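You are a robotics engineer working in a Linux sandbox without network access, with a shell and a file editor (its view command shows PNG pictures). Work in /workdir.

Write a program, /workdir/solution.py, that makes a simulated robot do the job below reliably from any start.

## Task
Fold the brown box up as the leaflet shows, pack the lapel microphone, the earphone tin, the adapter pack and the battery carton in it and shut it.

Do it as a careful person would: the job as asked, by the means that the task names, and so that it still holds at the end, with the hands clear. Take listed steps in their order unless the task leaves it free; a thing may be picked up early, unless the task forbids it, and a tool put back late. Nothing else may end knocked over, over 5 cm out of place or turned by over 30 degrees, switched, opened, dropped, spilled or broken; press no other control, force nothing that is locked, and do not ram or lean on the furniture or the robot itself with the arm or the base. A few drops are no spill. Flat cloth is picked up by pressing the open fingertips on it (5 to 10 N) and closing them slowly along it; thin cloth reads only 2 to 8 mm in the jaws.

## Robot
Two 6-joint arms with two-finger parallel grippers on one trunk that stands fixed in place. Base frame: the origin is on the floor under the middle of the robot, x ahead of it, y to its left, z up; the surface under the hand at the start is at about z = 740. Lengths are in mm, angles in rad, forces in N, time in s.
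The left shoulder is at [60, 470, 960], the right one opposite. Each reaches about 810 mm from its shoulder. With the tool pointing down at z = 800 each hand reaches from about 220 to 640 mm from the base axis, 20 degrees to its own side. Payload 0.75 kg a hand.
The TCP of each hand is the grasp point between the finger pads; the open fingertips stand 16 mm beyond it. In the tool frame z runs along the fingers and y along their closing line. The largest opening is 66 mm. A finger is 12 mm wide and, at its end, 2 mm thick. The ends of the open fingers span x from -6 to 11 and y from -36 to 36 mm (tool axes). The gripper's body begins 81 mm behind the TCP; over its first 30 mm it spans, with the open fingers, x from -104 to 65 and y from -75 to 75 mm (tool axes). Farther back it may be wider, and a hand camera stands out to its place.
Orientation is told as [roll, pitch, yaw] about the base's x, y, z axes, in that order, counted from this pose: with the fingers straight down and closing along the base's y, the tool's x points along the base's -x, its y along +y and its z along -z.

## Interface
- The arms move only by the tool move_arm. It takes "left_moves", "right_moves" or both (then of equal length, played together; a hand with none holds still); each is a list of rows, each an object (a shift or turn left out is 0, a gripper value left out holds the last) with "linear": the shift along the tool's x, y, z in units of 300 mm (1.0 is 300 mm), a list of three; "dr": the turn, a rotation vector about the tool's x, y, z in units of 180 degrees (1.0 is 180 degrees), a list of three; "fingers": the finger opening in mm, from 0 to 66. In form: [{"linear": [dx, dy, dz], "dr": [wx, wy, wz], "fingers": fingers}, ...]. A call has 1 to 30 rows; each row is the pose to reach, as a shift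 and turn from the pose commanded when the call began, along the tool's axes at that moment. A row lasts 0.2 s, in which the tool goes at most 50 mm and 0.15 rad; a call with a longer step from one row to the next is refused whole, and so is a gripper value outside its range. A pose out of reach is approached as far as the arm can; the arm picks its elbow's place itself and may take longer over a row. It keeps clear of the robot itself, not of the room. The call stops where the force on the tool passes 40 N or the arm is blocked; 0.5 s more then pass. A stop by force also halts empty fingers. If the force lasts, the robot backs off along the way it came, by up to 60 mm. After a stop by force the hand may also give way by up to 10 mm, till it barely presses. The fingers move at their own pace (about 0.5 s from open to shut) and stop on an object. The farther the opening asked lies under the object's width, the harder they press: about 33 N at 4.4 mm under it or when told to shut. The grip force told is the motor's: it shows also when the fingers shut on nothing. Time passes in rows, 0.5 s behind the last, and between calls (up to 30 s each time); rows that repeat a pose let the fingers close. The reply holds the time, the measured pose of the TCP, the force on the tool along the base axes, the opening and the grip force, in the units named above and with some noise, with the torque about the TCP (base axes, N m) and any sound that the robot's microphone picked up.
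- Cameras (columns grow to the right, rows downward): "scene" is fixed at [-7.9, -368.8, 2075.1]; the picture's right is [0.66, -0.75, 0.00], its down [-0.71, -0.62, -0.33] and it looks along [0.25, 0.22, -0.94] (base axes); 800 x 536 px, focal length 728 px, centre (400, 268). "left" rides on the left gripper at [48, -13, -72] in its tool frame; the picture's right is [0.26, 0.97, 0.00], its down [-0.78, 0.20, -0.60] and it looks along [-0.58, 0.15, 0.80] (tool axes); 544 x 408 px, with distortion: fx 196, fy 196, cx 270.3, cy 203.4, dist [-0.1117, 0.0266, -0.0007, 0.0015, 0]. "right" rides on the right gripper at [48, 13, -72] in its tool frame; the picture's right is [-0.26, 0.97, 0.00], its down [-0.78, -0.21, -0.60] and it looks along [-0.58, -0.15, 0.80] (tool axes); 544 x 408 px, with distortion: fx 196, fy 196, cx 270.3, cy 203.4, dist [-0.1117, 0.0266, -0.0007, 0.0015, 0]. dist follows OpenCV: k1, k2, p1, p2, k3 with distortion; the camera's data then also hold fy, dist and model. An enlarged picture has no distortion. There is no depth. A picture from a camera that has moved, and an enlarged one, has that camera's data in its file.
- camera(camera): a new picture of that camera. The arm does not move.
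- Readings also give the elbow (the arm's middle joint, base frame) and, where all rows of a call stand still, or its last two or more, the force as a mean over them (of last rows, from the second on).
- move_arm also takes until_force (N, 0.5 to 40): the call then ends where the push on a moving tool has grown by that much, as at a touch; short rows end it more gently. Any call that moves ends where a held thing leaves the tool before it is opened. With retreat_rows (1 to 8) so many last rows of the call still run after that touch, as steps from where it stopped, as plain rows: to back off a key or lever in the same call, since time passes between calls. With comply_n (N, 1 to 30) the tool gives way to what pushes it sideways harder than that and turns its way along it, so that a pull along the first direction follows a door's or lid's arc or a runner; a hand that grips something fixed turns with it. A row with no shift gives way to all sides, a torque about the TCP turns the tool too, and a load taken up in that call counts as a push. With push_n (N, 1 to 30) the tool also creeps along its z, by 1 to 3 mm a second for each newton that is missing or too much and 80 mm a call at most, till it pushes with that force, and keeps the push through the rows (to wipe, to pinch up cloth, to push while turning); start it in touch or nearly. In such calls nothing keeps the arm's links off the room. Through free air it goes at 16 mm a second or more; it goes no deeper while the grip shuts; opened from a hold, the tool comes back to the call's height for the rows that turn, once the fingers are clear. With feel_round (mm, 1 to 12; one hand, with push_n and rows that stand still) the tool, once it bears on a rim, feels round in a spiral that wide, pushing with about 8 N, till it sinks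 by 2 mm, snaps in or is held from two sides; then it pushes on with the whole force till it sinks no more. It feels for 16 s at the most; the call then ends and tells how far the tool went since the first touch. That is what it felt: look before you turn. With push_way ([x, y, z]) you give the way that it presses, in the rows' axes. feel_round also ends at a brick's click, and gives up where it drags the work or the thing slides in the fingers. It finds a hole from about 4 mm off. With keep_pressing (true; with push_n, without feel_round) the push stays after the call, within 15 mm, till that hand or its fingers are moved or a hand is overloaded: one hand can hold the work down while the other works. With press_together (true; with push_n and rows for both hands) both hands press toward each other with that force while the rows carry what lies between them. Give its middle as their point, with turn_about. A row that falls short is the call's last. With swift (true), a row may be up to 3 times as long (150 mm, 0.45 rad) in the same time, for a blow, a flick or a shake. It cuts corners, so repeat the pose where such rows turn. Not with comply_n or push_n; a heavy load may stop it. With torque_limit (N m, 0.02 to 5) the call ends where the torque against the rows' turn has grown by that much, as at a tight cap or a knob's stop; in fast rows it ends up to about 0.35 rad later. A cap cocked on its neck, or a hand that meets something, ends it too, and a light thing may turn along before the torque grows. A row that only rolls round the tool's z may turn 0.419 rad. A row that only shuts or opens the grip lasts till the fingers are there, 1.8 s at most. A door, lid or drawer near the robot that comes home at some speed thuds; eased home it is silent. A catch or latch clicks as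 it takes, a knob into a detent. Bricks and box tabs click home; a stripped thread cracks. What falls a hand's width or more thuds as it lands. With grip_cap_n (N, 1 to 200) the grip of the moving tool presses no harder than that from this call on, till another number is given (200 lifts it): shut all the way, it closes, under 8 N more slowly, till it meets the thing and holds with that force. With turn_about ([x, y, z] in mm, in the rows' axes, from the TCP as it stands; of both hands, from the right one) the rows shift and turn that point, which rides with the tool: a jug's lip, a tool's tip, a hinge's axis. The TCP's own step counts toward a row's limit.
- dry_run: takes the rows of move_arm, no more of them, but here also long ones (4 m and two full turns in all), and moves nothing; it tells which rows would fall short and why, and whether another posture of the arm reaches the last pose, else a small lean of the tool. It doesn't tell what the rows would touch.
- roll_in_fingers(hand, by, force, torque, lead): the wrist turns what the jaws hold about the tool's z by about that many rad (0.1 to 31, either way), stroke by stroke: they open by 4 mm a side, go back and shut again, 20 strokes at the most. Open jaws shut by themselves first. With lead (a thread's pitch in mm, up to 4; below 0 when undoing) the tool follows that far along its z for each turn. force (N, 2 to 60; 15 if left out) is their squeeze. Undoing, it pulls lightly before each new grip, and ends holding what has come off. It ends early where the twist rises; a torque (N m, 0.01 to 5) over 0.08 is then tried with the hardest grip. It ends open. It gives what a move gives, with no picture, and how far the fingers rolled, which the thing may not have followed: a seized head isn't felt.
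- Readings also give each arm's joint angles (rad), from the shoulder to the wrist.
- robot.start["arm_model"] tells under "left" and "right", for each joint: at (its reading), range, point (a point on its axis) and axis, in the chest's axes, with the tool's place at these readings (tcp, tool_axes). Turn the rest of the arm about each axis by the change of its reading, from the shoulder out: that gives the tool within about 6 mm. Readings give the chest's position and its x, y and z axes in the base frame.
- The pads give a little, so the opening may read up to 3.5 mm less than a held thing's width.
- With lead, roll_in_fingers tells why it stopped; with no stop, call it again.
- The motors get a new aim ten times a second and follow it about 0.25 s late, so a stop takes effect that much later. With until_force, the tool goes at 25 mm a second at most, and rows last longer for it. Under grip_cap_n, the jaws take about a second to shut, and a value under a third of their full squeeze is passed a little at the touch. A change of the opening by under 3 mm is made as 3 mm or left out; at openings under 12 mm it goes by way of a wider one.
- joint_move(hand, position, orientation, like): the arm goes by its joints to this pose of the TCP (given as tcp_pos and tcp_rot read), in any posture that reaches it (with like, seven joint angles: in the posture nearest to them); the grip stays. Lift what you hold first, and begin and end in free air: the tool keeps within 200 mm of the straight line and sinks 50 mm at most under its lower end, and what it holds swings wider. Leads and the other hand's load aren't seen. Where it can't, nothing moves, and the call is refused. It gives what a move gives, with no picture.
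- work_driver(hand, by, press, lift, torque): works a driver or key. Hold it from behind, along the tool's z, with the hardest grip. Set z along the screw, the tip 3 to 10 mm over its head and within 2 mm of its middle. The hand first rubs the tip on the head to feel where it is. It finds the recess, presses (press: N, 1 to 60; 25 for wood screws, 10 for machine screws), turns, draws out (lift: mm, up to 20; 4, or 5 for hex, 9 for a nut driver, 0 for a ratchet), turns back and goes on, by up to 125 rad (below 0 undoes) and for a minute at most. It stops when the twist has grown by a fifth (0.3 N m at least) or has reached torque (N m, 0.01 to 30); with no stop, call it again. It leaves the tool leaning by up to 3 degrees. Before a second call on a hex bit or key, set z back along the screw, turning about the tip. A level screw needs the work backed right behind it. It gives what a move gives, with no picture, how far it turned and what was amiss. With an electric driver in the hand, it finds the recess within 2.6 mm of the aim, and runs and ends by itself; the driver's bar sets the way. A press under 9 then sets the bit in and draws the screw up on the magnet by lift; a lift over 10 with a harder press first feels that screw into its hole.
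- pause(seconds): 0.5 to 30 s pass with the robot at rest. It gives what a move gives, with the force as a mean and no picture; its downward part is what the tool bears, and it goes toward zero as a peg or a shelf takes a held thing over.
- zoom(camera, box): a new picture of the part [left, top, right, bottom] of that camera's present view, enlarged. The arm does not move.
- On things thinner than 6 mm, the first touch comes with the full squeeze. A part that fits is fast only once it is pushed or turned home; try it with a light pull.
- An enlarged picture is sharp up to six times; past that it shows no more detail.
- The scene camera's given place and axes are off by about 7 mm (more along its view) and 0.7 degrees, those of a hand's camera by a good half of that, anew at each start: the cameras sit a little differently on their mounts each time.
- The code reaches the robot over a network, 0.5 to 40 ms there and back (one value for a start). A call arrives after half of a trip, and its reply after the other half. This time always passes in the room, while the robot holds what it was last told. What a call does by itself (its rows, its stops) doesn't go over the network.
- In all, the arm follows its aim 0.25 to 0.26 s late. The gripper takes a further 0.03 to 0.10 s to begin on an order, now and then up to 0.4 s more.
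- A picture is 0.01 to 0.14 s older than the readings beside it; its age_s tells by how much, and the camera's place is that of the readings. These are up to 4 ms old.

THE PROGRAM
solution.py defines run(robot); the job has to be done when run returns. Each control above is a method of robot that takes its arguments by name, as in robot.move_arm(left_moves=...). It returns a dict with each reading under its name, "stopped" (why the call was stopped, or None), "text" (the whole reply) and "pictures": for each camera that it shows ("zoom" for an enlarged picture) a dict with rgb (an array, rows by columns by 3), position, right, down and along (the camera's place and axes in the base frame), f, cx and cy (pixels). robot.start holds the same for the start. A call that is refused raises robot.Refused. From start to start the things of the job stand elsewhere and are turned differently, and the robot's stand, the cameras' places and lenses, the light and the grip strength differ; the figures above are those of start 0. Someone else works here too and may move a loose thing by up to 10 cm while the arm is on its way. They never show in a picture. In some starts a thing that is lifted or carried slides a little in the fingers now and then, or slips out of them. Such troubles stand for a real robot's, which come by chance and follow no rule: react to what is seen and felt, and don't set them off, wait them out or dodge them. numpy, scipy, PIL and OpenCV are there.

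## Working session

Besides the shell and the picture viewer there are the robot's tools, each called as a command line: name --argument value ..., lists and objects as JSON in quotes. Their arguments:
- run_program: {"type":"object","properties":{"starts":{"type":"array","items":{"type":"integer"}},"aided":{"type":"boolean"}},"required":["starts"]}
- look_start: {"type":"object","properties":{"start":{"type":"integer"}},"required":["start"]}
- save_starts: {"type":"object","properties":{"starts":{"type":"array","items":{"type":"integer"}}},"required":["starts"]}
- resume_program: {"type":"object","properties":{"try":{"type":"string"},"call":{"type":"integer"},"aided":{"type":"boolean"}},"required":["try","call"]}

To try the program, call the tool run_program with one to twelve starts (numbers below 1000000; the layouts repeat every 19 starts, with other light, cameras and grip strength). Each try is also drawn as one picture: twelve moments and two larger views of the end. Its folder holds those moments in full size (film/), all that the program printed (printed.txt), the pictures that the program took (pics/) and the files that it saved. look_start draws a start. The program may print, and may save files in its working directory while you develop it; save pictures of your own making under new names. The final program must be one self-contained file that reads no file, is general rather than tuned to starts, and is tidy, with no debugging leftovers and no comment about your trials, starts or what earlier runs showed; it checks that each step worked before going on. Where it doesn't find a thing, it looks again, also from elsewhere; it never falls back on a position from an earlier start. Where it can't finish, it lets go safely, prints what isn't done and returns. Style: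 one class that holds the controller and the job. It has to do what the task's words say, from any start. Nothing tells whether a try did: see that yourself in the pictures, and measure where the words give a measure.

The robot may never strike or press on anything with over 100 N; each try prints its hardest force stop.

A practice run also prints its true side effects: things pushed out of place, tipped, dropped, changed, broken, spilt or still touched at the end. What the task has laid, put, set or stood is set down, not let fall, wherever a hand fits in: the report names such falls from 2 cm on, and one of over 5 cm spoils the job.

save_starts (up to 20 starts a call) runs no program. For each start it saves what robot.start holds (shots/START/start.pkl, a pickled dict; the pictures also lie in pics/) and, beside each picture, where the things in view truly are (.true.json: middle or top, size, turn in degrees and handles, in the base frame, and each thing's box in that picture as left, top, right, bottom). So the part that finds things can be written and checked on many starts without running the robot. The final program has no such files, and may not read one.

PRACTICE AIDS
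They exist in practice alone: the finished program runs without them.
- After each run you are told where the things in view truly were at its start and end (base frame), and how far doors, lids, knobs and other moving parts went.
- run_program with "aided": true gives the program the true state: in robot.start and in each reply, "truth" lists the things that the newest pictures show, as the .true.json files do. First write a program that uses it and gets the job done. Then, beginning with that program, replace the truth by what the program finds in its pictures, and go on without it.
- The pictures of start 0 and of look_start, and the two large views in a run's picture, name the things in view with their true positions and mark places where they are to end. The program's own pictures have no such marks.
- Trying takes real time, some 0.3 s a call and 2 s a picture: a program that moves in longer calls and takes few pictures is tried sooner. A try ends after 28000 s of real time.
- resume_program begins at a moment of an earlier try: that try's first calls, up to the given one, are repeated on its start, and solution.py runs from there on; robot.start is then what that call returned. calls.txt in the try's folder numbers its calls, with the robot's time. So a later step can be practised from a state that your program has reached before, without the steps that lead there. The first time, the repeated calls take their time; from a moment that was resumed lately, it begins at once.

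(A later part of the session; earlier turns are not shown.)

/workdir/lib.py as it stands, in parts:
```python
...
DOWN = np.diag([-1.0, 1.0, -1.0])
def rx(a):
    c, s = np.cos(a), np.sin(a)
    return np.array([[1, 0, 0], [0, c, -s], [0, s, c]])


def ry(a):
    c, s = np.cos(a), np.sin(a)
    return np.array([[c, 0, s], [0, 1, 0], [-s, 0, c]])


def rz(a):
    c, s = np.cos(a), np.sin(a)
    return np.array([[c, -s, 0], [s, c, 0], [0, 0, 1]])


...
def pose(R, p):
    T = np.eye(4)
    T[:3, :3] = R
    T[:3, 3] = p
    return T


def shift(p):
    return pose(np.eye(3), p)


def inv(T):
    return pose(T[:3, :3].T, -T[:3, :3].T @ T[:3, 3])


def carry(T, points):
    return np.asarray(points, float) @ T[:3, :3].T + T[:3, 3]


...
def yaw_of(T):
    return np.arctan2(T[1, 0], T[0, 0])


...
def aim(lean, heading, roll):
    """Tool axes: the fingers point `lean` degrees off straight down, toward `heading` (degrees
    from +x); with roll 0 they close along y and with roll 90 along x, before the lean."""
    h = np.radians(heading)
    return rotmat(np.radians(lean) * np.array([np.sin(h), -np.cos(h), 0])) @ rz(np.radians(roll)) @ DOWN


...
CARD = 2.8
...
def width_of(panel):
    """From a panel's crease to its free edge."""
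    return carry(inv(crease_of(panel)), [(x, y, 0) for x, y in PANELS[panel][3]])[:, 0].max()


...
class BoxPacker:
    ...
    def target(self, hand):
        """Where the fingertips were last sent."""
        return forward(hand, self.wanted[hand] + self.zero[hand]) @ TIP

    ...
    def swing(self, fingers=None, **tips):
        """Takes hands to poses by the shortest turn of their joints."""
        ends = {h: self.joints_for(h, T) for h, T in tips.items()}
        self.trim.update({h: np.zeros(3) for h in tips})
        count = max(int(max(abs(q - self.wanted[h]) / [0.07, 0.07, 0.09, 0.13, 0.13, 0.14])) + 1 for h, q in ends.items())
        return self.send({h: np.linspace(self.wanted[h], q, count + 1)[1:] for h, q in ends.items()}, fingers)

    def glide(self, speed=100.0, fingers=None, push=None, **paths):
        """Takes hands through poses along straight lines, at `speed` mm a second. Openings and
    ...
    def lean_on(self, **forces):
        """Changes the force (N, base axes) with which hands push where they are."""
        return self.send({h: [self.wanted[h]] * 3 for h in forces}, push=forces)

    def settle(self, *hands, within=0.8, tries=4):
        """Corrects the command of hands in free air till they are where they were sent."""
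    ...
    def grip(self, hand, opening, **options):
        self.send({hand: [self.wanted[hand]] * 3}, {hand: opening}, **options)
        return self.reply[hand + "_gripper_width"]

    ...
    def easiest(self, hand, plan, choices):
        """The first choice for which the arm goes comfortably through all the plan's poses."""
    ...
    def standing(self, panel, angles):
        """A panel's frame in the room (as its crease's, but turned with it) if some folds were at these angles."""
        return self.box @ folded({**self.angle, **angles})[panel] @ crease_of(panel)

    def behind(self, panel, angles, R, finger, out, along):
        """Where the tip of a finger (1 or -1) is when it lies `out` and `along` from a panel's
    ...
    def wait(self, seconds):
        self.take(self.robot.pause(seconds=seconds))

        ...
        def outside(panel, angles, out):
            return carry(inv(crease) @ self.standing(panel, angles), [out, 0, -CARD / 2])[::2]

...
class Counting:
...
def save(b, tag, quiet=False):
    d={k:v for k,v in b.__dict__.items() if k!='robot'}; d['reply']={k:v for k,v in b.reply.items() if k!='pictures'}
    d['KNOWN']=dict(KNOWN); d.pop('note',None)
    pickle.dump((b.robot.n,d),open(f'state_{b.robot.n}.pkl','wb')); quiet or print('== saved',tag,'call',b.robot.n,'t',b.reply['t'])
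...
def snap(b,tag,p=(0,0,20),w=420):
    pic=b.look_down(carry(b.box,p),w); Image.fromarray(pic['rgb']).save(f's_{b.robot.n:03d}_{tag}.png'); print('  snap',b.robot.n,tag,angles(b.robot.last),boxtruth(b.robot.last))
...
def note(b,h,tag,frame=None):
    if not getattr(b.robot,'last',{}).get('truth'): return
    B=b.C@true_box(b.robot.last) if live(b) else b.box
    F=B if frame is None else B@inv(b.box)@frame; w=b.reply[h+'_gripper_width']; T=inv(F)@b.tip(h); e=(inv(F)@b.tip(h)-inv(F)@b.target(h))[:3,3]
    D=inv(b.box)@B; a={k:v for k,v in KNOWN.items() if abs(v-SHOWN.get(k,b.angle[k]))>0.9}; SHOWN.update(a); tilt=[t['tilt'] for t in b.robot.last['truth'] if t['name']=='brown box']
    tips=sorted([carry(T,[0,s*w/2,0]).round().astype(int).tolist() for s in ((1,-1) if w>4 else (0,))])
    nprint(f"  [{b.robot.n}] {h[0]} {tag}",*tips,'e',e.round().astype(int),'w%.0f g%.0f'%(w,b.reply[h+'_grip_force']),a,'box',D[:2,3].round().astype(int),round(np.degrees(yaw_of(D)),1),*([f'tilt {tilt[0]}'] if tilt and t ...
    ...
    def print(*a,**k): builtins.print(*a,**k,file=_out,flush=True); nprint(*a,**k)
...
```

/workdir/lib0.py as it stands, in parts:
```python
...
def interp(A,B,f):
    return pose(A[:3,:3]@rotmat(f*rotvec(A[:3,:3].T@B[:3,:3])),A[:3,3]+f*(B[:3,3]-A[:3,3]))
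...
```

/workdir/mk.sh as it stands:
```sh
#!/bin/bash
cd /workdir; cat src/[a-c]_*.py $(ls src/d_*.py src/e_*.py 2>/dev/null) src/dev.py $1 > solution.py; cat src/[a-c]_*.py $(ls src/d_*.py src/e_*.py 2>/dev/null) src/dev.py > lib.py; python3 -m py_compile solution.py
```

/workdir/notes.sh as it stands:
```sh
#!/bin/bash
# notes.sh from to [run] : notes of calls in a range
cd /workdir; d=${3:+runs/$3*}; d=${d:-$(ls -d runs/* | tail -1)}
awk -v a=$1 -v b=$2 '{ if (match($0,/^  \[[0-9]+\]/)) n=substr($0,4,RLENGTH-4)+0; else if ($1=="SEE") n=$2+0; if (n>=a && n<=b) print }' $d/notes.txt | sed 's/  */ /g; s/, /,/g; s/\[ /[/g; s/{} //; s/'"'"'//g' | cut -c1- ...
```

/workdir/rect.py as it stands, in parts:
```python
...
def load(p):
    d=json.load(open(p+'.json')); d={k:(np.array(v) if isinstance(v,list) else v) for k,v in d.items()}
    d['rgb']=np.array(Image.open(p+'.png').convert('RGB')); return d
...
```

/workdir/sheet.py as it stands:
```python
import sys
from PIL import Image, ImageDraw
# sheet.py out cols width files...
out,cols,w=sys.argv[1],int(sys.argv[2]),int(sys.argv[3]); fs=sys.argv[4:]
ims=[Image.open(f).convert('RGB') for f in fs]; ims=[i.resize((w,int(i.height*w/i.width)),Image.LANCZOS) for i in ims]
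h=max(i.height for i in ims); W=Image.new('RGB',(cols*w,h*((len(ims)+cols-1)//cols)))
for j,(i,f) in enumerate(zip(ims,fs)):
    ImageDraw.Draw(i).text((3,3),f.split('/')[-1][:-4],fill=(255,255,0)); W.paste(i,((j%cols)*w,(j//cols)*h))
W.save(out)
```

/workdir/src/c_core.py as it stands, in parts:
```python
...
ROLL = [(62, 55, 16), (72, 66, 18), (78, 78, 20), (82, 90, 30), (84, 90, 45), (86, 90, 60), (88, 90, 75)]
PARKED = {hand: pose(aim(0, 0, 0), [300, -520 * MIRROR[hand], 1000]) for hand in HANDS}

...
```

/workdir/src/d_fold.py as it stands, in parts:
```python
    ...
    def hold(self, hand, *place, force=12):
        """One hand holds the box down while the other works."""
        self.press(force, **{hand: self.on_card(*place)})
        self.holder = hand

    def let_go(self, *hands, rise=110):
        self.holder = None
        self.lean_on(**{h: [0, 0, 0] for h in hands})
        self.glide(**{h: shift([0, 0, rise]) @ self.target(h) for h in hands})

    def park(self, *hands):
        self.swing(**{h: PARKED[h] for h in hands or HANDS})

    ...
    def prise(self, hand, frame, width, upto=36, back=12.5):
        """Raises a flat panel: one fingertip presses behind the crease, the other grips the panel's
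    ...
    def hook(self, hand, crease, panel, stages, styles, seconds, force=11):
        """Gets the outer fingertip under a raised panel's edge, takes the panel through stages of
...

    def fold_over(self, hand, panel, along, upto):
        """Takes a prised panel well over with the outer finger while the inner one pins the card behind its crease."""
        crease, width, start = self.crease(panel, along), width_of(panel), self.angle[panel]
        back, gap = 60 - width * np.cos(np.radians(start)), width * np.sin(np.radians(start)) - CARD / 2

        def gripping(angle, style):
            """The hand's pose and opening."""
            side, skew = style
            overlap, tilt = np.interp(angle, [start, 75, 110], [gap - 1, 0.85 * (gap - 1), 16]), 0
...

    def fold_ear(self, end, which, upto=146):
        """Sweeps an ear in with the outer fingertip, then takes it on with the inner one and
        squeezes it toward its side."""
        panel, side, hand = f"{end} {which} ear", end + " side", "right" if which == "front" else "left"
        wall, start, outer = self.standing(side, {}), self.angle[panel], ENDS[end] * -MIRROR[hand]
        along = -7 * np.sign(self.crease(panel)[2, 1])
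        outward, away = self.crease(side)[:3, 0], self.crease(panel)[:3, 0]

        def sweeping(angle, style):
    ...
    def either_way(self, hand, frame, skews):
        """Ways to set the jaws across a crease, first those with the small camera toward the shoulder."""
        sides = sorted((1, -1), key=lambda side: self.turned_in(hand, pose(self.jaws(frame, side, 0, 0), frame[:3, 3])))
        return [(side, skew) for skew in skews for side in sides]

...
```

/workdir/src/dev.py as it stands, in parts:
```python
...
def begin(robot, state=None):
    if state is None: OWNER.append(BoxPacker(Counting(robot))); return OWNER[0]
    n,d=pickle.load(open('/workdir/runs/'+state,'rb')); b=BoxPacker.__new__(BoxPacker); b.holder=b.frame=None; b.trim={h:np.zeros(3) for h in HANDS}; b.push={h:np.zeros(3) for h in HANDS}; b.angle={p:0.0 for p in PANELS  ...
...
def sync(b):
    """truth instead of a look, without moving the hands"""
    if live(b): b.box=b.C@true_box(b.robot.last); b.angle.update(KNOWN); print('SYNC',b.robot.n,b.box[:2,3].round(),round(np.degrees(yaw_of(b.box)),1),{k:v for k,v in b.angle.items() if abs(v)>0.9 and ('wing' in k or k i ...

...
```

```bash
cd /workdir && python3 - <<'E'
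import re
s=open('src/d_fold.py').read()
a=s.index('    def fold_over('); b=s.index('    def fold_ear(')
s=s[:a]+'''    def fold_rim(self, panel, along, upto, skews):
        """Takes a prised wing or the flap well over."""
        start, crease = self.angle[panel], self.crease(panel, along)
        stages = [{panel: a} for a in (start, start + 10, *np.arange(upto, start + 18, -16)[::-1])]
        self.hook("left", crease, panel, stages,
                  [(side, tilt, skew) for tilt in (-24, -18, -12) for side, skew in self.either_way("left", crease, skews)], 8, 22)
        self.angle[panel] = 0.63 * (upto - 9)

'''+s[b:]
open('src/d_fold.py','w').write(s)
E
cat > e13.py <<'E'
def run(robot):
    b=begin(robot,'039_start14/state_307.pkl')
    for panel,along in (('near wing',-15),('flap',0),('far wing',15)):
        b.prise('left',b.crease(panel,along),width_of(panel),upto=42,back=18); b.angle[panel]=20; sync(b)
    b.park(); b.see('prised')
    b.hold('right',-40,185,38,82,180,force=20)
    b.fold_rim('far wing',-12,156,(-10,-20,-30,-40)); b.let_go('right'); b.park(); b.see('far')
    b.hold('right',0,160,38,82,180,force=20)
    b.fold_rim('near wing',-55,156,(10,20,30,40)); sync(b)
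    b.fold_rim('flap',0,166,(0,10,-10,20,-20)); b.park('left'); b.let_go('right')
    b.park(); b.see('wings')
E
./mk.sh e13.py && python3 mock.py e13.py
```

```text
RESUME 039_start14 307
  easiest left (-1, 0, 0) 20.5
  easiest left (1, 0, 0) 20.6
  easiest left (1, 0, 0) 5.8
  easiest left (-1, -18, -30) 0.3
  easiest left (1, -24, 30) 1.0
  easiest left (1, -24, 0) 24.8
MOCK {'left q5': (15.5, 103), 'left lim': (7.5, 83), 'right lim': (0.5, 101), 'r near side/d405': (7.0, 79)}
```

resume_program --try "039_start14" --call 307 --aided true

```text
start 14: the program ran to its end; ended at 839 s after 147 calls; force stops 0; side effects: none; picture: runs/041_start14/film.png
truly, at the start (base frame, mm): brown box middle [427.0, 28.0, 741.0], turned -6.0 degrees; lapel microphone middle [560.0, -266.0, 754.0], turned -80.0 degrees; brown box inside top [427.0, 30.0, 743.0], turned -6.0 degrees; earphone tin middle [480.0, -276.0, 754.0], turned -83.0 degrees; adapter pack middle [405.0, -284.0, 754.0], turned -86.0 degrees; battery carton middle [339.0, -292.0, 753.0], turned -79.0 degrees; goods tray middle [453.0, -279.0, 745.0], turned -83.0 degrees; brown box left side middle [307.0, 42.0, 741.0], turned to 0.0 degrees (shut 90.0, open 0.0); brown box left front ear middle [294.0, -75.0, 741.0], turned to -0.0 degrees (shut 90.0, open 0.0); brown box front wall middle [414.0, -87.0, 741.0], turned to -0.0 degrees (shut 90.0, open 0.0); brown box inner wall middle [408.0, -142.0, 741.0], turned to 0.0 degrees (shut 90.0, open 0.0); brown box wall top middle [411.0, -115.0, 741.0], turned to -0.0 degrees (shut 90.0, open 0.0); brown box left back ear middle [320.0, 157.0, 741.0], turned to 0.0 degrees (shut 90.0, open 0.0); brown box back wall middle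 [440.0, 144.0, 741.0], turned to -0.0 degrees (shut 90.0, open 0.0); brown box right side middle [548.0, 14.0, 741.0], turned to 0.0 degrees (shut 90.0, open 0.0); brown box right front ear middle [534.0, -102.0, 741.0], turned to -0.0 degrees (shut 90.0, open 0.0)
truly, at the end (base frame, mm): brown box middle [430.0, -46.0, 742.0], turned 0.0 degrees; lapel microphone middle [560.0, -266.0, 754.0], turned -80.0 degrees; brown box inside top [430.0, -44.0, 743.0], turned 0.0 degrees; earphone tin middle [480.0, -276.0, 754.0], turned -83.0 degrees; adapter pack middle [405.0, -284.0, 754.0], turned -86.0 degrees; battery carton middle [339.0, -292.0, 753.0], turned -79.0 degrees; brown box lid flap middle [432.0, 265.0, 761.0], turned to 99.3 degrees (shut 90.0, open 0.0); goods tray middle [453.0, -279.0, 745.0], turned -83.0 degrees; brown box left lid wing middle [337.0, 185.0, 761.0], turned to 83.4 degrees (shut 90.0, open 0.0)
truly, parts that move: brown box left side turns from 90 (shut) to 0 (open) degrees: 0 at the start, 0 to 89.8 on the way, 89.6 at the end; brown box left front ear turns from 90 (shut) to 0 (open) degrees: -0 at the start, -0 to -0 on the way, -0 at the end; brown box front wall turns from 90 (shut) to 0 (open) degrees: -0 at the start, -0 to -0 on the way, -0 at the end; brown box inner wall turns from 90 (shut) to 0 (open) degrees: 0 at the start, 0 to 98.7 on the way, 98.5 at the end; brown box wall top turns from 90 (shut) to 0 (open) degrees: -0 at the start, -0 to 80.5 on the way, 80.5 at the end; brown box left back ear turns from 90 (shut) to 0 (open) degrees: 0 at the start, 0 to 86.6 on the way, 86.3 at the end; brown box back wall turns from 90 (shut) to 0 (open) degrees: -0 at the start, -0.1 to -0 on the way, -0.1 at the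 end; brown box right side turns from 90 (shut) to 0 (open) degrees: 0 at the start, 0 to 90 on the way, 90 at the end
```

```bash
cd /workdir && ./notes.sh 308 460 | cut -c1-170; ls runs/041_start14/*.png
```

```text
 [314] l shut [-16,0,1] [41,0,-2] e [3 1 -1] w57 g13 box [-5 0] 0.2
 [315] l 42 [-15,0,1] [31,-1,26] e [7 0 -1] w52 g11 {near wing: 43.0} box [-5 0] 0.1
 [317] l open [-16,0,2] [37,-1,29] e [3 3 2] w59 g0 {near wing: 21.2} box [1 -3] -0.1
SYNC 318 [436. -39.] -1.1 {near wing: 21.2}
 easiest left (1,0,0) 20.1
 [328] l shut [-17,0,0] [41,0,-3] e [-2 0 -2] w59 g13 box [1 1] 0.1
 [329] l 42 [-11,-1,1] [32,-1,24] e [5 -1 -1] w49 g8 {flap: 39.9} box [1 1] 0.1
 [331] l open [1,0,2] [40,0,23] e [8 -1 -2] w44 g0 {flap: 15.1} box [1 -6] -0.1
SYNC 332 [436. -47.] -1.2 {flap: 15.1,near wing: 21.2}
 easiest left (1,0,0) 3.8
 [342] l shut [-18,2,0] [40,2,-3] e [-2 2 -2] w58 g13 box [2 0] 0.0
 [343] l 42 [-12,2,1] [3,2,9] e [-9 3 -9] w17 g0 {far wing: 6.0} box [3 1] 0.3
 [345] l open [-3,0,7] [2,0,10] e [-4 2 -5] w6 g0 box [4 1] 0.2
 [355] l shut [-20,0,0] [40,0,-3] e [0 2 -2] w60 g12 box [6 1] 0.2
 [356] l 42 [0,0,2] [4,-1,4] e [-10 5 -11] w5 g0 {far wing: 7.0} box [2 2] 1.8
 [358] l open [7,-3,10] [12,-3,12] e [-4 2 -3] w6 g0 box [1 2] 2.1
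 [368] l shut [-11,-5,0] [40,-7,-3] e [-6 -1 -2] w50 g13 box [3 1] 2.1
 [369] l 42 [0,-6,1] [34,-8,19] e [-4 3 -4] w39 g12 {far wing: 36.5} box [-1 3] 3.5
 [371] l open [0,-6,2] [40,-9,23] e [-4 3 -2] w45 g0 {far wing: 17.0} box [-2 3] 3.8
SYNC 372 [434. -44.] 2.6 {flap: 15.2,near wing: 21.1,far wing: 17.0}
SEE 375 prised [434. -44.] 2.6 {front wall: 89.5,wall top: 80.4,inner wall: 98.7,flap: 15.2,near side: 89.7,near front ear: 89.6,near back ear: 86.4,near wing: 21.1,far s
 easiest left (-1,-24,-30) 0.4
 [384] l beside [-16,1,31] [45,1,4] e [-1 1 -1] w66 g0 box [0 0] -0.0
 [385] l f0 [1. -1. -0.] [-24,1,31] [37,1,4] e [2 1 0] w66 g0 box [0 0] -0.0
 [386] l f1 [-0. -0. 0.] [-26,1,37] [34,1,10] e [3 1 -1] w66 g0 {far wing: 25.8} box [0 0] 0.0
 [387] l f2 [-3. 1. 2.] [-34,1,44] [28,1,21] e [3 1 1] w66 g0 {far wing: 42.4} box [0 0] 0.1
 [388] l f3 [-4. 1. 2.] [-41,1,48] [21,1,27] e [4 2 3] w66 g0 {far wing: 56.2} box [0 0] 0.1
 [389] l f4 [-6. 0. 1.] [-53,2,51] [10,1,32] e [1 2 4] w66 g0 {far wing: 74.1} box [0 0] 0.1
 [390] l f5 [-4. -2. -3.] [-59,2,48] [5,2,32] e [4 2 3] w66 g0 {far wing: 81.5} box [0 0] 0.1
 [391] l f6 [-5. -2. -4.] [-68,2,47] [-4,2,31] e [2 2 2] w66 g0 {far wing: 99.4} box [0 0] 0.1
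 [392] l f7 [-4. -4. -7.] [-75,2,42] [-11,1,26] e [1 2 1] w66 g0 {far wing: 115.9} box [0 0] 0.1
 [393] l f8 [-3. -5. -8.] [-83,1,36] [-19,0,20] e [-1 1 -1] w66 g0 {far wing: 136.3} box [0 0] 0.1
 [394] l f9 [-3. -5. -8.] [-86,1,33] [-22,0,17] e [1 1 2] w66 g0 {far wing: 145.1} box [0 0] 0.1
 [395] l insist [-2. -6. -9.] [-87,1,33] [-23,0,16] e [0 1 1] w66 g0 {far wing: 147.6} box [0 0] 0.1
 [396] l held [-88,1,31] [-24,0,15] e [-1 0 0] w66 g0 {far wing: 151.9} box [0 0] 0.1
 [397] l back [-47,3,44] [16,3,25] e [0 3 -2] w66 g0 {far wing: 89.9} box [0 0] 0.1
SEE 403 far [434. -44.] 2.8 {front wall: 89.5,wall top: 80.5,inner wall: 98.6,flap: 15.2,near side: 89.7,near front ear: 89.6,near back ear: 86.3,near wing: 21.1,far side
 easiest left (1,-24,40) 11.5
 [412] l beside [-17,0,32] [44,-1,5] e [0 -1 0] w66 g0 box [0 0] -0.1
 [413] l f0 [0. -1. -0.] [-23,2,32] [37,1,6] e [5 2 0] w66 g0 box [0 0] -0.1
 [414] l f1 [3. -1. -3.] [-25,2,34] [35,1,8] e [6 2 -4] w66 g0 {near wing: 26.6} box [0 0] -0.1
 [415] l f2 [4. 1. 1.] [-31,1,40] [30,1,16] e [5 1 -2] w66 g0 {near wing: 40.0} box [-1 -1] -0.4
 [416] l f3 [6. 2. 2.] [-47,1,47] [15,2,25] e [-3 1 2] w66 g0 {near wing: 67.0} box [-2 -1] -0.6
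 [417] l f4 [4. 3. 3.] [-52,0,47] [12,1,27] e [-1 -1 -1] w66 g0 {near wing: 72.9} box [-5 -1] -1.7
 [418] l f5 [3. 4. 4.] [-55,-1,45] [8,1,28] e [0 -1 -1] w66 g1 {near wing: 79.6} box [-6 -2] -2.6
 [419] l f6 [3. 3. 5.] [-59,-2,45] [4,1,28] e [1 -1 0] w66 g0 {near wing: 88.5} box [-8 -3] -3.4
 [420] l f7 [4. 2. 4.] [-67,-3,45] [-3,1,28] e [0 -1 2] w66 g0 {near wing: 104.6} box [-8 -3] -3.4
 [421] l f8 [6. 0. 0.] [-75,-3,41] [-12,1,24] e [-3 -1 3] w66 g0 {near wing: 124.6} box [-8 -3] -3.4
 [422] l f9 [6. -1. -3.] [-82,-3,35] [-18,1,18] e [-5 0 3] w66 g0 {near wing: 144.3} box [-8 -3] -3.4
 [423] l insist [4. -1. -4.] [-83,-3,34] [-19,1,17] e [-6 0 1] w66 g0 {near wing: 147.0} box [-8 -3] -3.4
 [424] l insist [0. 1. -2.] [-82,-3,34] [-19,1,17] e [-5 -1 1] w66 g0 box [-8 -3] -3.4
 [425] l insist [-3. 2. -0.] [-80,-3,34] [-17,1,17] e [-3 0 1] w66 g0 {near wing: 145.5} box [-8 -3] -3.4
 [426] l insist [-5. 3. 0.] [-78,-3,33] [-14,1,16] e [-1 0 0] w66 g0 {near wing: 143.2} box [-8 -3] -3.4
 [427] l held [-77,-2,33] [-14,1,16] e [0 0 0] w66 g0 box [-8 -3] -3.4
 [428] l back [-37,0,47] [26,3,28] e [0 0 0] w66 g0 {near wing: 83.5} box [-8 -3] -3.4
SYNC 429 [426. -47.] -0.6 {flap: 15.2,near wing: 83.5,far wing: 89.8}
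 easiest left (1,-24,0) 23.3
 [434] l beside [-16,0,27] [45,0,0] e [0 0 -1] w66 g0 box [0 0] 0.0
 [435] l f0 [-1. 1. 2.] [-23,-2,27] [38,-1,0] e [4 -1 -2] w66 g0 box [0 0] 0.1
 [436] l f1 [-2. -0. 4.] [-26,-1,35] [34,-1,8] e [3 -1 0] w66 g0 {flap: 27.3} box [0 1] 0.0
 [437] l f2 [-2. -2. 4.] [-30,-2,39] [31,-1,13] e [5 -1 -1] w66 g0 {flap: 35.8} box [0 1] 0.0
 [438] l f3 [-2. -4. 4.] [-40,-2,45] [22,-2,22] e [3 -2 2] w66 g0 {flap: 55.3} box [0 1] 0.0
 [439] l f4 [-1. -6. 1.] [-54,-2,47] [9,-1,26] e [-1 -2 3] w66 g0 {flap: 76.7} box [0 1] -0.1
 [440] l f5 [-1. -6. -1.] [-62,-2,45] [2,-2,26] e [-1 -2 1] w66 g0 {flap: 91.0} box [0 1] -0.1
 [441] l f6 [-3. -5. -0.] [-66,-1,44] [-3,-2,26] e [2 -2 0] w66 g0 {flap: 99.9} box [0 1] -0.1
 [442] l f7 [-4. -6. -0.] [-75,0,42] [-12,0,24] e [0 0 1] w66 g0 {flap: 119.6} box [0 1] -0.1
 [443] l f8 [-4. -6. -1.] [-82,2,38] [-18,1,20] e [-1 1 0] w66 g0 {flap: 135.4} box [0 1] -0.1
 [444] l f9 [-3. -6. -2.] [-88,2,31] [-24,2,13] e [-2 2 -1] w66 g0 {flap: 153.2} box [0 1] -0.1
 [445] l f10 [-2. -5. -1.] [-92,2,26] [-28,2,8] e [-1 1 0] w66 g0 {flap: 165.1} box [0 1] -0.1
 [446] l held [-95,3,26] [-32,2,8] e [-5 2 1] w66 g0 {flap: 166.8} box [0 1] -0.0
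 [447] l back [-53,-1,44] [11,-1,27] e [0 -2 1] w66 g0 {flap: 99.5} box [0 1] -0.0
SEE 454 wings [427. -47.] -0.6 {front wall: 89.5,wall top: 80.5,inner wall: 98.5,flap: 99.3,near side: 89.6,near front ear: 89.6,near back ear: 86.3,near wing: 83.4,far s
runs/041_start14/film.png
runs/041_start14/s_375_prised.png
runs/041_start14/s_403_far.png
runs/041_start14/s_454_wings.png
```

View /workdir/runs/041_start14/s_454_wings.png

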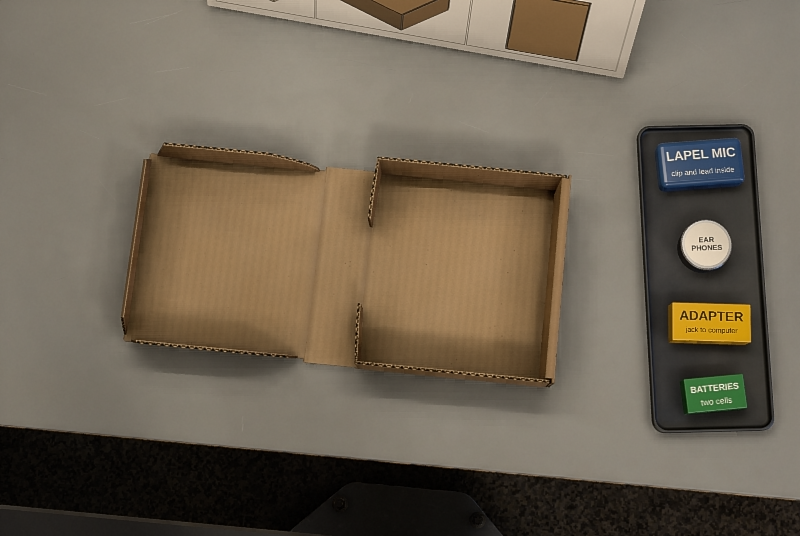

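```bash
cd /workdir && cat > src/e_lid.py <<'E'

    # -------- the lid

    def lift_lid(self, upto=46):
        """Takes the near wing by its faces and lifts the lid and the back wall off the table."""
        hand = "left"

        def pinching(angle, style):
            place = carry(self.standing("near wing", {"back wall": angle}), [24, -18, 0])
            return pose(self.box[:3, :3] @ aim(*style), place)

        angles = np.linspace(self.angle["back wall"], upto, 8)
        style = self.easiest(hand, lambda k: [pinching(a, k) for a in angles], [(lean, 0, roll) for lean in (0, 6) for roll in (90, -90)])
        poses = [pinching(a, style) for a in angles]
        self.swing(fingers={hand: 30}, **{hand: shift([0, 0, 70]) @ poses[0]})
        self.glide(**{hand: poses[0]})
        self.settle(hand)
        self.grip(hand, 0, grip_cap_n=12)
        self.note(hand, "pinched")
        for T in poses[1:]:
            self.glide(speed=60, **{hand: T})
            self.note(hand, "up")
        self.wait(5)
        self.glide(speed=60, **{hand: poses[:2:-1]})
        self.grip(hand, 30, grip_cap_n=200)
        self.note(hand, "open")
        self.glide(**{hand: shift([0, 0, 90]) @ poses[3]})

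    def pushing_lid(self, back, lid, out=150):
        """Pose with both open fingertips on the lid's outside."""
        R = self.box[:3, :3] @ aim(np.interp(back + lid, [70, 180], [62, 36]), -90, self.lid_roll)
        return pose(R, self.behind("lid", {"back wall": back, "lid": lid}, R, 1, out, 0))
E
cat > e14.py <<'E'
def run(robot):
    b=begin(robot,'041_start14/state_454.pkl'); h='left'
    b.hold('right',-20,-10,32,85,180,force=14)
    b.lift_lid(); b.angle['back wall']=22; sync(b)
    b.lid_roll=ROLLV
    a0,l0=b.angle['back wall'],b.angle['lid']
    first=b.pushing_lid(a0,l0); out=-first[:3,2]
    b.swing(fingers={h:66},**{h:shift(70*out+[0,0,90])@first})
    b.glide(**{h:[shift(70*out+[0,0,-8])@first,shift([0,0,-8])@first]})
    b.note(h,'under')
    for a in np.linspace(a0,90,7):
        b.glide(speed=80,**{h:b.pushing_lid(a,l0)}); b.note(h,f'b{a:.0f}')
    for l in (10,20,30):
        b.glide(speed=80,**{h:b.pushing_lid(90,l)}); b.note(h,f'l{l:.0f}')
    b.holder=None; b.lean_on(right=[0,0,0]); T=b.target('right'); b.glide(right=[shift([0,-15,70])@T,shift([0,-150,110])@T]); b.note(h,'free'); b.park('right'); snap(b,'l30'); save(b,'l30')
    for l in (40,50,60,66,72,78,84,90):
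        b.glide(speed=50,**{h:b.pushing_lid(90,l)}); b.note(h,f'l{l:.0f}')
    b.lean_on(left=[0,0,-10]); b.note(h,'press'); b.wait(3); snap(b,'pressed'); b.let_go('left'); b.note(h,'off'); b.park(); b.wait(5); b.see('shut')
ROLLV=90
E
./mk.sh e14.py && python3 mock.py e14.py; sed -i 's/^ROLLV=90/ROLLV=-90/' e14.py; python3 mock.py e14.py; python3 -c "
from lib import *
print(aim(62,-90,90).round(2)); print(aim(62,-90,-90).round(2))"
```

```text
RESUME 041_start14 454
  easiest left (0, 0, 90) 26.9
MOCK {'left lim': (9.6, 42), 'left table': (14.3, (19, 'd405'))}
RESUME 041_start14 454
  easiest left (0, 0, 90) 26.9
MOCK {'left lim': (8.8, 41)}
[[-0.   -1.    0.  ]
 [-0.47 -0.   -0.88]
 [ 0.88 -0.   -0.47]]
[[-0.    1.    0.  ]
 [ 0.47  0.   -0.88]
 [-0.88  0.   -0.47]]
```

```bash
cd /workdir && ./mk.sh e14.py && tail -1 solution.py
```

```text
ROLLV=-90
```

resume_program --try "041_start14" --call 454 --aided true

```text
start 14: the program ran to its end; ended at 930 s after 55 calls; force stops 0; side effects: none; picture: runs/042_start14/film.png
truly, at the start (base frame, mm): brown box middle [427.0, 28.0, 741.0], turned -6.0 degrees; lapel microphone middle [560.0, -266.0, 754.0], turned -80.0 degrees; brown box inside top [427.0, 30.0, 743.0], turned -6.0 degrees; earphone tin middle [480.0, -276.0, 754.0], turned -83.0 degrees; adapter pack middle [405.0, -284.0, 754.0], turned -86.0 degrees; battery carton middle [339.0, -292.0, 753.0], turned -79.0 degrees; goods tray middle [453.0, -279.0, 745.0], turned -83.0 degrees; brown box left side middle [307.0, 42.0, 741.0], turned to 0.0 degrees (shut 90.0, open 0.0); brown box left front ear middle [294.0, -75.0, 741.0], turned to -0.0 degrees (shut 90.0, open 0.0); brown box front wall middle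 [414.0, -87.0, 741.0], turned to -0.0 degrees (shut 90.0, open 0.0); brown box inner wall middle [408.0, -142.0, 741.0], turned to 0.0 degrees (shut 90.0, open 0.0); brown box wall top middle [411.0, -115.0, 741.0], turned to -0.0 degrees (shut 90.0, open 0.0); brown box left back ear middle [320.0, 157.0, 741.0], turned to 0.0 degrees (shut 90.0, open 0.0); brown box back wall middle [440.0, 144.0, 741.0], turned to -0.0 degrees (shut 90.0, open 0.0); brown box right side middle [548.0, 14.0, 741.0], turned to 0.0 degrees (shut 90.0, open 0.0); brown box right front ear middle [534.0, -102.0, 741.0], turned to -0.0 degrees (shut 90.0, open 0.0)
truly, at the end (base frame, mm): brown box middle [421.0, -135.0, 741.0], turned 6.0 degrees; lapel microphone middle [561.0, -270.0, 754.0], turned -81.0 degrees; brown box inside top [421.0, -134.0, 743.0], turned 6.0 degrees; earphone tin middle [481.0, -280.0, 754.0], turned -84.0 degrees; adapter pack middle [406.0, -288.0, 754.0], turned -87.0 degrees; battery carton middle [340.0, -296.0, 753.0], turned -80.0 degrees; goods tray middle [454.0, -284.0, 745.0], turned -84.0 degrees; brown box wall top middle [430.0, -223.0, 791.0], turned to 80.7 degrees (shut 90.0, open 0.0); brown box front wall middle [431.0, -227.0, 766.0], turned to 89.5 degrees (shut 90.0, open 0.0); brown box inner wall middle [430.0, -220.0, 768.0], turned to 98.4 degrees (shut 90.0, open 0.0); brown box left side middle [325.0, -145.0, 766.0], turned to 89.5 degrees (shut 90.0, open 0.0)
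truly, parts that move: brown box left side turns from 90 (shut) to 0 (open) degrees: 0 at the start, 0 to 89.8 on the way, 89.5 at the end; brown box left front ear turns from 90 (shut) to 0 (open) degrees: -0 at the start, -0 to 89.6 on the way, 89.6 at the end; brown box front wall turns from 90 (shut) to 0 (open) degrees: -0 at the start, -0 to 89.5 on the way, 89.5 at the end; brown box inner wall turns from 90 (shut) to 0 (open) degrees: 0 at the start, 0 to 98.7 on the way, 98.4 at the end; brown box wall top turns from 90 (shut) to 0 (open) degrees: -0 at the start, -0 to 80.7 on the way, 80.7 at the end; brown box left back ear turns from 90 (shut) to 0 (open) degrees: 0 at the start, 0 to 90.1 on the way, 88.1 at the end; brown box back wall turns from 90 (shut) to 0 (open) degrees: -0 at the start, -0.1 to 90.5 on the way, 68.9 at the end; brown box right side turns from 90 (shut) to 0 (open) degrees: 0 at the start, 0 to 90 on the way, 89.9 at the end
```

```bash
cd /workdir && ./notes.sh 455 560 | cut -c1-200; ls $(ls -d runs/* | tail -1)/*.png
```

```text
 [464] l pinched [-95,246,26] e [-1 1 1] w3 g12 {near wing: 85.4} box [0 0] 0.0
 [465] l up [-94,242,43] e [0 1 1] w3 g11 {near wing: 87.1,lid: -1.0,back wall: 7.2} box [0 0] 0.0
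 [466] l up [-94,235,61] e [0 0 1] w3 g12 {lid: 1.3,back wall: 12.3} box [0 1] 0.0
 [467] l up [-94,228,76] e [-1 0 0] w3 g11 {lid: 2.8,back wall: 17.3} box [-1 1] 0.4
 [468] l up [-94,220,89] e [-2 2 -2] w3 g11 {back wall: 22.8} box [-1 1] 0.5
 [469] l up [-93,210,102] e [-2 3 -3] w3 g10 {back wall: 28.8} box [-1 2] 0.8
 [470] l up [-93,197,115] e [-2 3 -2] w2 g11 {back wall: 35.6} box [-1 2] 0.8
 [471] l up [-93,186,125] e [-2 5 -4] w3 g12 {back wall: 41.1} box [-1 2] 0.8
 [474] l open [-108,229,77] [-78,229,77] e [-2 1 2] w30 g0 {near wing: 83.5,lid: -1.2,back wall: 13.8} box [-1 2] 0.8
SYNC 475 [426. -45.] 0.2 {back wall: 13.8,lid: -1.2,flap: 99.3,near wing: 83.5,far wing: 89.8}
 [478] l under [-38,288,13] [28,288,14] e [-4 -2 -2] w66 g0 box [1 0] -0.1
 [479] l b14 [-37,288,20] [29,288,20] e [-3 -2 -4] w66 g0 box [1 0] -0.1
 [480] l b26 [-36,277,71] [30,277,71] e [-2 0 -2] w66 g0 {lid: 2.4} box [1 0] -0.1
 [481] l b39 [-37,255,115] [29,255,115] e [-3 2 -2] w66 g0 {lid: 6.1} box [1 0] -0.1
 [482] l b52 [-36,223,148] [30,223,148] e [-2 1 -3] w66 g0 {lid: 9.4} box [1 0] -0.1
 [483] l b65 [-35,186,172] [31,186,172] e [-1 1 -5] w66 g0 {lid: 10.4,near back ear: 87.2} box [1 0] -0.1
 [484] l b77 [-34,146,190] [32,146,190] e [0 3 -4] w66 g0 {back wall: 68.1} box [1 0] -0.1
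 [485] l b90 [-35,102,198] [31,102,197] e [-1 2 -3] w66 g0 {near back ear: 89.0,back wall: 81.1} box [1 0] -0.1
 [486] l l10 [-36,72,197] [30,72,197] e [-2 3 -2] w66 g0 {back wall: 89.5} box [1 0] -0.1
 [487] l l20 [-32,46,190] [34,47,191] e [2 3 -2] w66 g0 {lid: 19.1,near back ear: 90.0,back wall: 90.5} box [1 0] -0.1
 [488] l l30 [-30,23,179] [36,24,180] e [3 5 -2] w66 g0 {lid: 29.0} box [1 0] -0.1
 [490] l free [-13,110,179] [52,104,180] e [1 2 -2] w66 g0 {flap: 81.6,lid: 17.0,back wall: 75.7} box [-8 -88] 5.7
 snap 492 l30 {flap: 81.6,lid: 17.0,far wing: 89.7,near wing: 83.4,back wall: 75.8,far back ear: 88.7,near back ear: 88.6,far side: 89.9,near side: 89.6,wall top: 80.6} [([422.0,-132.0,742.0],6.0,0)]
== saved l30 call 492 t 904.3
 [493] l l40 [-14,87,163] [51,81,164] e [2 1 -3] w66 g0 {near back ear: 89.1,back wall: 83.4,far back ear: 89.2} box [-8 -88] 5.8
 [494] l l50 [-17,71,146] [49,64,146] e [2 3 -2] w66 g0 {lid: 18.9,back wall: 90.0} box [-8 -88] 5.8
 [495] l l60 [-16,55,129] [50,49,129] e [5 2 1] w66 g0 {lid: 30.3,near back ear: 90.0} box [-8 -88] 5.8
 [496] l l66 [-16,49,115] [50,42,116] e [5 3 1] w66 g0 {lid: 38.6} box [-8 -88] 5.8
 [497] l l72 [-17,42,102] [49,36,103] e [5 2 2] w66 g0 {near wing: 86.6,lid: 48.2} box [-8 -88] 5.5
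 [498] l l78 [-17,37,88] [49,31,89] e [5 1 3] w66 g0 {near wing: 87.5,lid: 59.9} box [-8 -88] 5.4
 [499] l l84 [-18,34,72] [48,27,73] e [4 1 3] w66 g0 {lid: 73.5} box [-8 -88] 5.4
 [500] l l90 [-18,33,68] [48,26,69] e [5 -1 14] w66 g0 {flap: 78.7,lid: 76.8} box [-6 -90] 5.6
 [501] l press [-18,32,68] [48,26,69] e [6 -2 13] w66 g0 box [-6 -91] 5.6
 snap 503 pressed {lid: 88.3,back wall: 88.5,far back ear: 89.5,far wing: 89.7,far side: 89.9,near back ear: 89.5,near wing: 87.8,near side: 89.6,wall top: 80.6,inner wall: 98.4} [([423.0,-134.0,741.0
 [505] l off [-20,37,162] [46,31,162] e [1 2 -3] w66 g0 {flap: 62.2,near wing: 85.0,lid: 57.5,near back ear: 88.1,back wall: 68.9,far back ear: 88.3} box [-9 -92] 5.6
SEE 509 shut [418. -135.] 5.8 {front wall: 89.5,wall top: 80.7,inner wall: 98.4,back wall: 68.9,lid: 57.5,flap: 62.2,near side: 89.5,near front ear: 89.6,near back ear: 88.1,near wing: 85.0,far side: 
runs/042_start14/film.png
runs/042_start14/s_492_l30.png
runs/042_start14/s_503_pressed.png
runs/042_start14/s_509_shut.png
```

```bash
cd /workdir && python3 sheet.py tmp/a.png 3 520 runs/042_start14/s_492_l30.png runs/042_start14/s_503_pressed.png runs/042_start14/s_509_shut.png
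```

```text
(no output)
```

View /workdir/tmp/a.png

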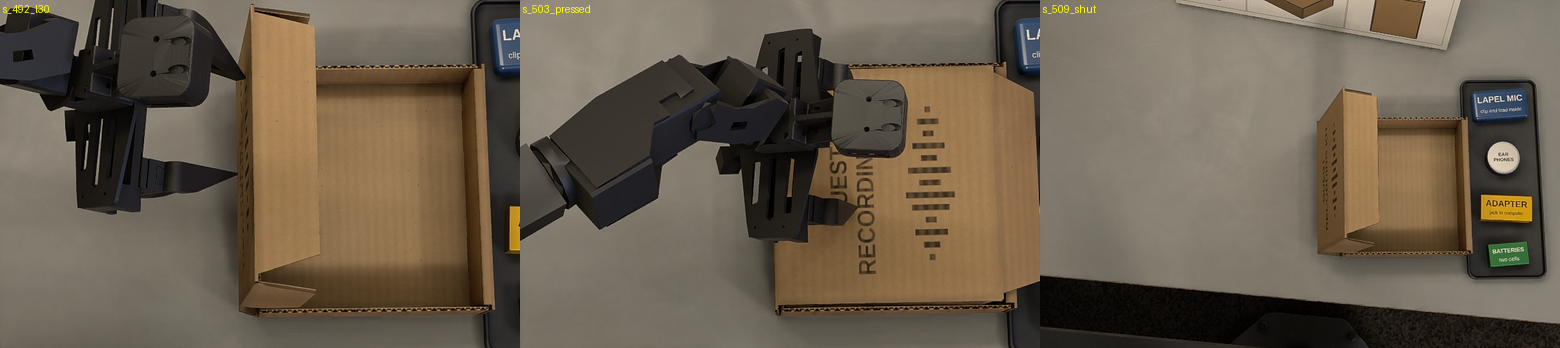

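```bash
cd /workdir && python3 - <<'E'
import json,glob
import numpy as np
for s in range(19):
    d=json.load(open(f'shots/{s}/pics/000_scene.true.json')); d=d if isinstance(d,list) else d.get('things',d); T={t['name']:t for t in d}
    print(s,[(T[n]['centre'][:2],T[n]['yaw']) if n in T else None for n in ('brown box','lapel microphone','earphone tin','adapter pack','battery carton','goods tray')].__repr__().replace('.0','').replace(' ',''), {tuple(T[n]['size']) for n in ('lapel microphone',) if n in T})
E
```

```text
0 [([398,-14],16),([486,-363],-101),([408,-343],-104),([335,-324],-107),([270,-308],-100),([381,-336],-104)] {(82.0, 46.0, 21.0)}
1 [([440,44],-10),([540,-281],-82),([459,-288],-85),([385,-295],-88),([318,-302],-81),([432,-291],-85)] {(82.0, 46.0, 21.0)}
2 [([436,49],1),([528,-280],-84),([447,-283],-87),([372,-287],-90),([305,-290],-83),([420,-285],-87)] {(82.0, 46.0, 21.0)}
3 [([486,36],-11),([630,-289],-85),([549,-292],-88),([474,-295],-91),([407,-298],-84),([522,-293],-88)] {(82.0, 46.0, 21.0)}
4 [([445,37],-2),([551,-291],-91),([470,-286],-94),([396,-281],-97),([329,-276],-90),([444,-284],-94)] {(82.0, 46.0, 21.0)}
5 [([454,42],6),([523,-265],-86),([442,-267],-89),([367,-269],-92),([300,-270],-85),([415,-268],-89)] {(82.0, 46.0, 21.0)}
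6 [([469,-11],-10),([556,-283],-93),([476,-273],-96),([401,-265],-99),([335,-257],-92),([449,-270],-96)] {(82.0, 46.0, 21.0)}
7 [([424,43],14),([542,-299],-96),([462,-286],-99),([388,-274],-102),([322,-263],-95),([435,-282],-99)] {(82.0, 46.0, 21.0)}
8 [([461,8],-3),([584,-334],-99),([505,-317],-102),([431,-301],-105),([366,-287],-98),([478,-311],-102)] {(82.0, 46.0, 21.0)}
9 [([476,38],6),([539,-254],-83),([458,-260],-86),([383,-266],-89),([317,-271],-82),([431,-263],-86)] {(82.0, 46.0, 21.0)}
10 [([467,3],6),([480,-278],-89),([400,-275],-92),([325,-271],-95),([258,-268],-88),([373,-273],-92)] {(82.0, 46.0, 21.0)}
11 [([405,19],-3),([550,-258],-76),([471,-274],-79),([397,-289],-82),([332,-302],-75),([444,-280],-79)] {(82.0, 46.0, 21.0)}
12 [([471,11],7),([641,-275],-93),([560,-267],-96),([486,-259],-99),([419,-253],-92),None] {(82.0, 46.0, 21.0)}
13 [([376,34],-8),([494,-279],-89),([413,-276],-92),([339,-274],-95),([272,-271],-88),([386,-275],-92)] {(82.0, 46.0, 21.0)}
14 [([427,28],-6),([560,-266],-80),([480,-276],-83),([405,-284],-86),([339,-292],-79),([453,-279],-83)] {(82.0, 46.0, 21.0)}
15 [([466,5],2),([535,-276],-93),([454,-267],-96),([380,-260],-99),([313,-253],-92),([427,-265],-96)] {(82.0, 46.0, 21.0)}
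16 [([407,-3],0),([562,-301],-80),([481,-311],-83),([407,-321],-86),([340,-329],-79),([454,-315],-83)] {(82.0, 46.0, 21.0)}
17 [([439,42],-3),([587,-248],-81),([507,-257],-84),([432,-266],-87),([366,-273],-80),None] {(82.0, 46.0, 21.0)}
18 [([449,56],-4),([535,-300],-100),([456,-282],-103),([383,-265],-106),([318,-250],-99),([430,-276],-103)] {(82.0, 46.0, 21.0)}
```

```bash
cd /workdir && cat > src/e_goods.py <<'E'

    # -------- the goods

    def grasp(self, name, lean, out, flip):
        """Pose of the fingertips on a thing, in its own frame, with the jaws across its short side."""
        R = ry(-np.radians(out)) @ rx(np.radians(lean)) @ rz(flip * np.pi / 2) @ DOWN
        return pose(R, [0, 0, 7]) @ shift([0, 0, 0]) @ shift(R.T @ [0, 6 * np.tan(np.radians(lean)), 0])

    def pack(self, name):
        hand, (length, width, height), spot = "right", GOODS[name][0], GOODS[name][1]
        here, there = self.goods[name], self.box @ shift([*spot, CARD])
        most = 40 if spot[1] > 0 else 22
        styles = [(lean, out, flip) for out in (0, 4, 8, 12) for lean in range(0, most, 4) for flip in (1, -1)]
        style = self.easiest(hand, lambda k: [shift([0, 0, z]) @ T @ self.grasp(name, *k) for T in (here, there) for z in (0, 65)], styles)
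        pick, place = here @ self.grasp(name, *style), there @ self.grasp(name, *style)
        self.swing(fingers={hand: min(width + 18, 66)}, **{hand: shift([0, 0, 70]) @ pick})
        self.glide(**{hand: shift([0, 0, 22]) @ pick})
        self.settle(hand)
        self.glide(speed=40, **{hand: pick})
        self.settle(hand, tries=1)
        self.note(hand, "at " + name)
        print("  grip", self.grip(hand, 0, grip_cap_n=18))
        self.glide(speed=80, **{hand: [shift([0, 0, 62]) @ pick, shift([0, 0, 63]) @ place, shift([0, 0, 8]) @ place]})
        self.settle(hand, tries=2)
        self.glide(speed=20, **{hand: shift([0, 0, -1]) @ place})
        self.note(hand, "down")
        self.grip(hand, min(width + 10, 66), grip_cap_n=200)
        self.glide(**{hand: shift([0, 0, 75]) @ place})
E
python3 - <<'E'
s=open('/workdir/src/c_core.py').read()
s=s.replace('PARKED = ','''GOODS = {"earphone tin": ((49, 49, 20), (34, 50)), "battery carton": ((56, 32, 18), (-36, 46)),
         "lapel microphone": ((82, 46, 21), (34, -26)), "adapter pack": ((74, 36, 20), (-36, -29))}
PARKED = ''',1)
open('/workdir/src/c_core.py','w').write(s)
E
cat >> src/dev.py <<'E'
def true_goods(b):
    if isinstance(b.robot._r,tuple(globals().get('MOCKS',()))): T=[dict(name=n,centre=c+[754],yaw=y,foot_top_z=[744]) for n,c,y in (('lapel microphone',[560,-266],-80),('earphone tin',[480,-276],-83),('adapter pack',[405,-284],-86),('battery carton',[339,-292],-79))]
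    else: T=b.robot.camera(camera='scene')['truth']
    b.goods={t['name']:b.C@pose(rz(np.radians(t['yaw']+90)),t['centre'][:2]+[t['foot_top_z'][0]]) for t in T if t['name'] in GOODS}
    print('GOODS',{n:((inv(b.box)@G)[:3,3].round().tolist(),round(np.degrees(yaw_of(inv(b.box)@G)))) for n,G in b.goods.items()})
E
cat > e14.py <<'E'
def run(robot):
    b=begin(robot,'041_start14/state_454.pkl'); h='left'
    b.hold('right',-20,-10,32,85,180,force=14)
    b.lift_lid(); b.angle['back wall']=14; sync(b)
    b.lid_roll=-90
    a0,l0=b.angle['back wall'],b.angle['lid']
    first=b.pushing_lid(a0,l0); out=-first[:3,2]
    b.swing(fingers={h:66},**{h:shift(70*out+[0,0,90])@first})
    b.glide(**{h:[shift(70*out+[0,0,-8])@first,shift([0,0,-8])@first]})
    up=[b.pushing_lid(a,l0) for a in np.linspace(a0,90,7)]+[b.pushing_lid(90,12)]
    b.glide(speed=80,**{h:up}); b.wait(4); b.note(h,'up')
    b.glide(**{h:up[:2:-1]+[shift([0,60,30])@up[3]]}); b.note(h,'back'); b.angle['back wall']=51
    b.park('left'); b.let_go('right'); b.park(); b.see('back',(0,-60,20)); true_goods(b)
    for name in GOODS: b.pack(name)
    b.park(); true_goods(b); b.see('packed',(0,-60,20))
E
./mk.sh e14.py && python3 mock.py e14.py
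```

```text
RESUME 041_start14 454
  easiest left (0, 0, 90) 26.9
GOODS {'lapel microphone': ([131.0, -219.0, 4.0], 10), 'earphone tin': ([52.0, -230.0, 4.0], 7), 'adapter pack': ([-23.0, -238.0, 4.0], 4), 'battery carton': ([-89.0, -247.0, 4.0], 11)}
  easiest right (16, 0, 1) 0.4
  grip 0.0
  easiest right (0, 0, 1) 1.1
  grip 0.0
  easiest right (0, 0, 1) 5.6
  grip 0.0
  easiest right (0, 0, 1) 16.0
  grip 0.0
GOODS {'lapel microphone': ([131.0, -219.0, 4.0], 10), 'earphone tin': ([52.0, -230.0, 4.0], 7), 'adapter pack': ([-23.0, -238.0, 4.0], 4), 'battery carton': ([-89.0, -247.0, 4.0], 11)}
MOCK {'left table': (5.1, (20, 'cam')), 'right lim': (7.9, 35)}
```

resume_program --try "041_start14" --call 454 --aided true

```text
start 14: the program ran to its end; ended at 999 s after 97 calls; force stops 0; side effects: none; picture: runs/043_start14/film.png
truly, at the start (base frame, mm): brown box middle [427.0, 28.0, 741.0], turned -6.0 degrees; lapel microphone middle [560.0, -266.0, 754.0], turned -80.0 degrees; brown box inside top [427.0, 30.0, 743.0], turned -6.0 degrees; earphone tin middle [480.0, -276.0, 754.0], turned -83.0 degrees; adapter pack middle [405.0, -284.0, 754.0], turned -86.0 degrees; battery carton middle [339.0, -292.0, 753.0], turned -79.0 degrees; goods tray middle [453.0, -279.0, 745.0], turned -83.0 degrees; brown box left side middle [307.0, 42.0, 741.0], turned to 0.0 degrees (shut 90.0, open 0.0); brown box left front ear middle [294.0, -75.0, 741.0], turned to -0.0 degrees (shut 90.0, open 0.0); brown box front wall middle [414.0, -87.0, 741.0], turned to -0.0 degrees (shut 90.0, open 0.0); brown box inner wall middle [408.0, -142.0, 741.0], turned to 0.0 degrees (shut 90.0, open 0.0); brown box wall top middle [411.0, -115.0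, 741.0], turned to -0.0 degrees (shut 90.0, open 0.0); brown box left back ear middle [320.0, 157.0, 741.0], turned to 0.0 degrees (shut 90.0, open 0.0); brown box back wall middle [440.0, 144.0, 741.0], turned to -0.0 degrees (shut 90.0, open 0.0); brown box right side middle [548.0, 14.0, 741.0], turned to 0.0 degrees (shut 90.0, open 0.0); brown box right front ear middle [534.0, -102.0, 741.0], turned to -0.0 degrees (shut 90.0, open 0.0)
truly, at the end (base frame, mm): brown box middle [430.0, -44.0, 741.0], turned 0.0 degrees; lapel microphone middle [465.0, -70.0, 753.0], turned -90.0 degrees; brown box inside top [430.0, -43.0, 743.0], turned 0.0 degrees; earphone tin middle [462.0, 5.0, 753.0], turned -90.0 degrees; adapter pack middle [396.0, -73.0, 753.0], turned -90.0 degrees; battery carton middle [394.0, 1.0, 752.0], turned -90.0 degrees; brown box lid flap middle [430.0, 210.0, 889.0], turned to 99.3 degrees (shut 90.0, open 0.0); goods tray middle [453.0, -279.0, 745.0], turned -83.0 degrees; brown box left lid wing middle [336.0, 147.0, 840.0], turned to 83.4 degrees (shut 90.0, open 0.0); brown box lid middle [430.0, 156.0, 823.0], turned to -0.5 degrees (shut 90.0, open 0.0)
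truly, parts that move: brown box left side turns from 90 (shut) to 0 (open) degrees: 0 at the start, 0 to 89.6 on the way, 89.6 at the end; brown box left front ear turns from 90 (shut) to 0 (open) degrees: -0 at the start, -0 to -0 on the way, -0 at the end; brown box front wall turns from 90 (shut) to 0 (open) degrees: -0 at the start, -0 to 89.5 on the way, 89.5 at the end; brown box inner wall turns from 90 (shut) to 0 (open) degrees: 0 at the start, 0 to 98.5 on the way, 98.5 at the end; brown box wall top turns from 90 (shut) to 0 (open) degrees: -0 at the start, -0 to 80.6 on the way, 80.6 at the end; brown box left back ear turns from 90 (shut) to 0 (open) degrees: 0 at the start, 0 to 90 on the way, 87 at the end; brown box back wall turns from 90 (shut) to 0 (open) degrees: -0 at the start, -0.1 to 90.5 on the way, 37.2 at the end; brown box right side turns from 90 (shut) to 0 (open) degrees: 0 at the start, 0 to 90 on the way, 89.9 at the end
```

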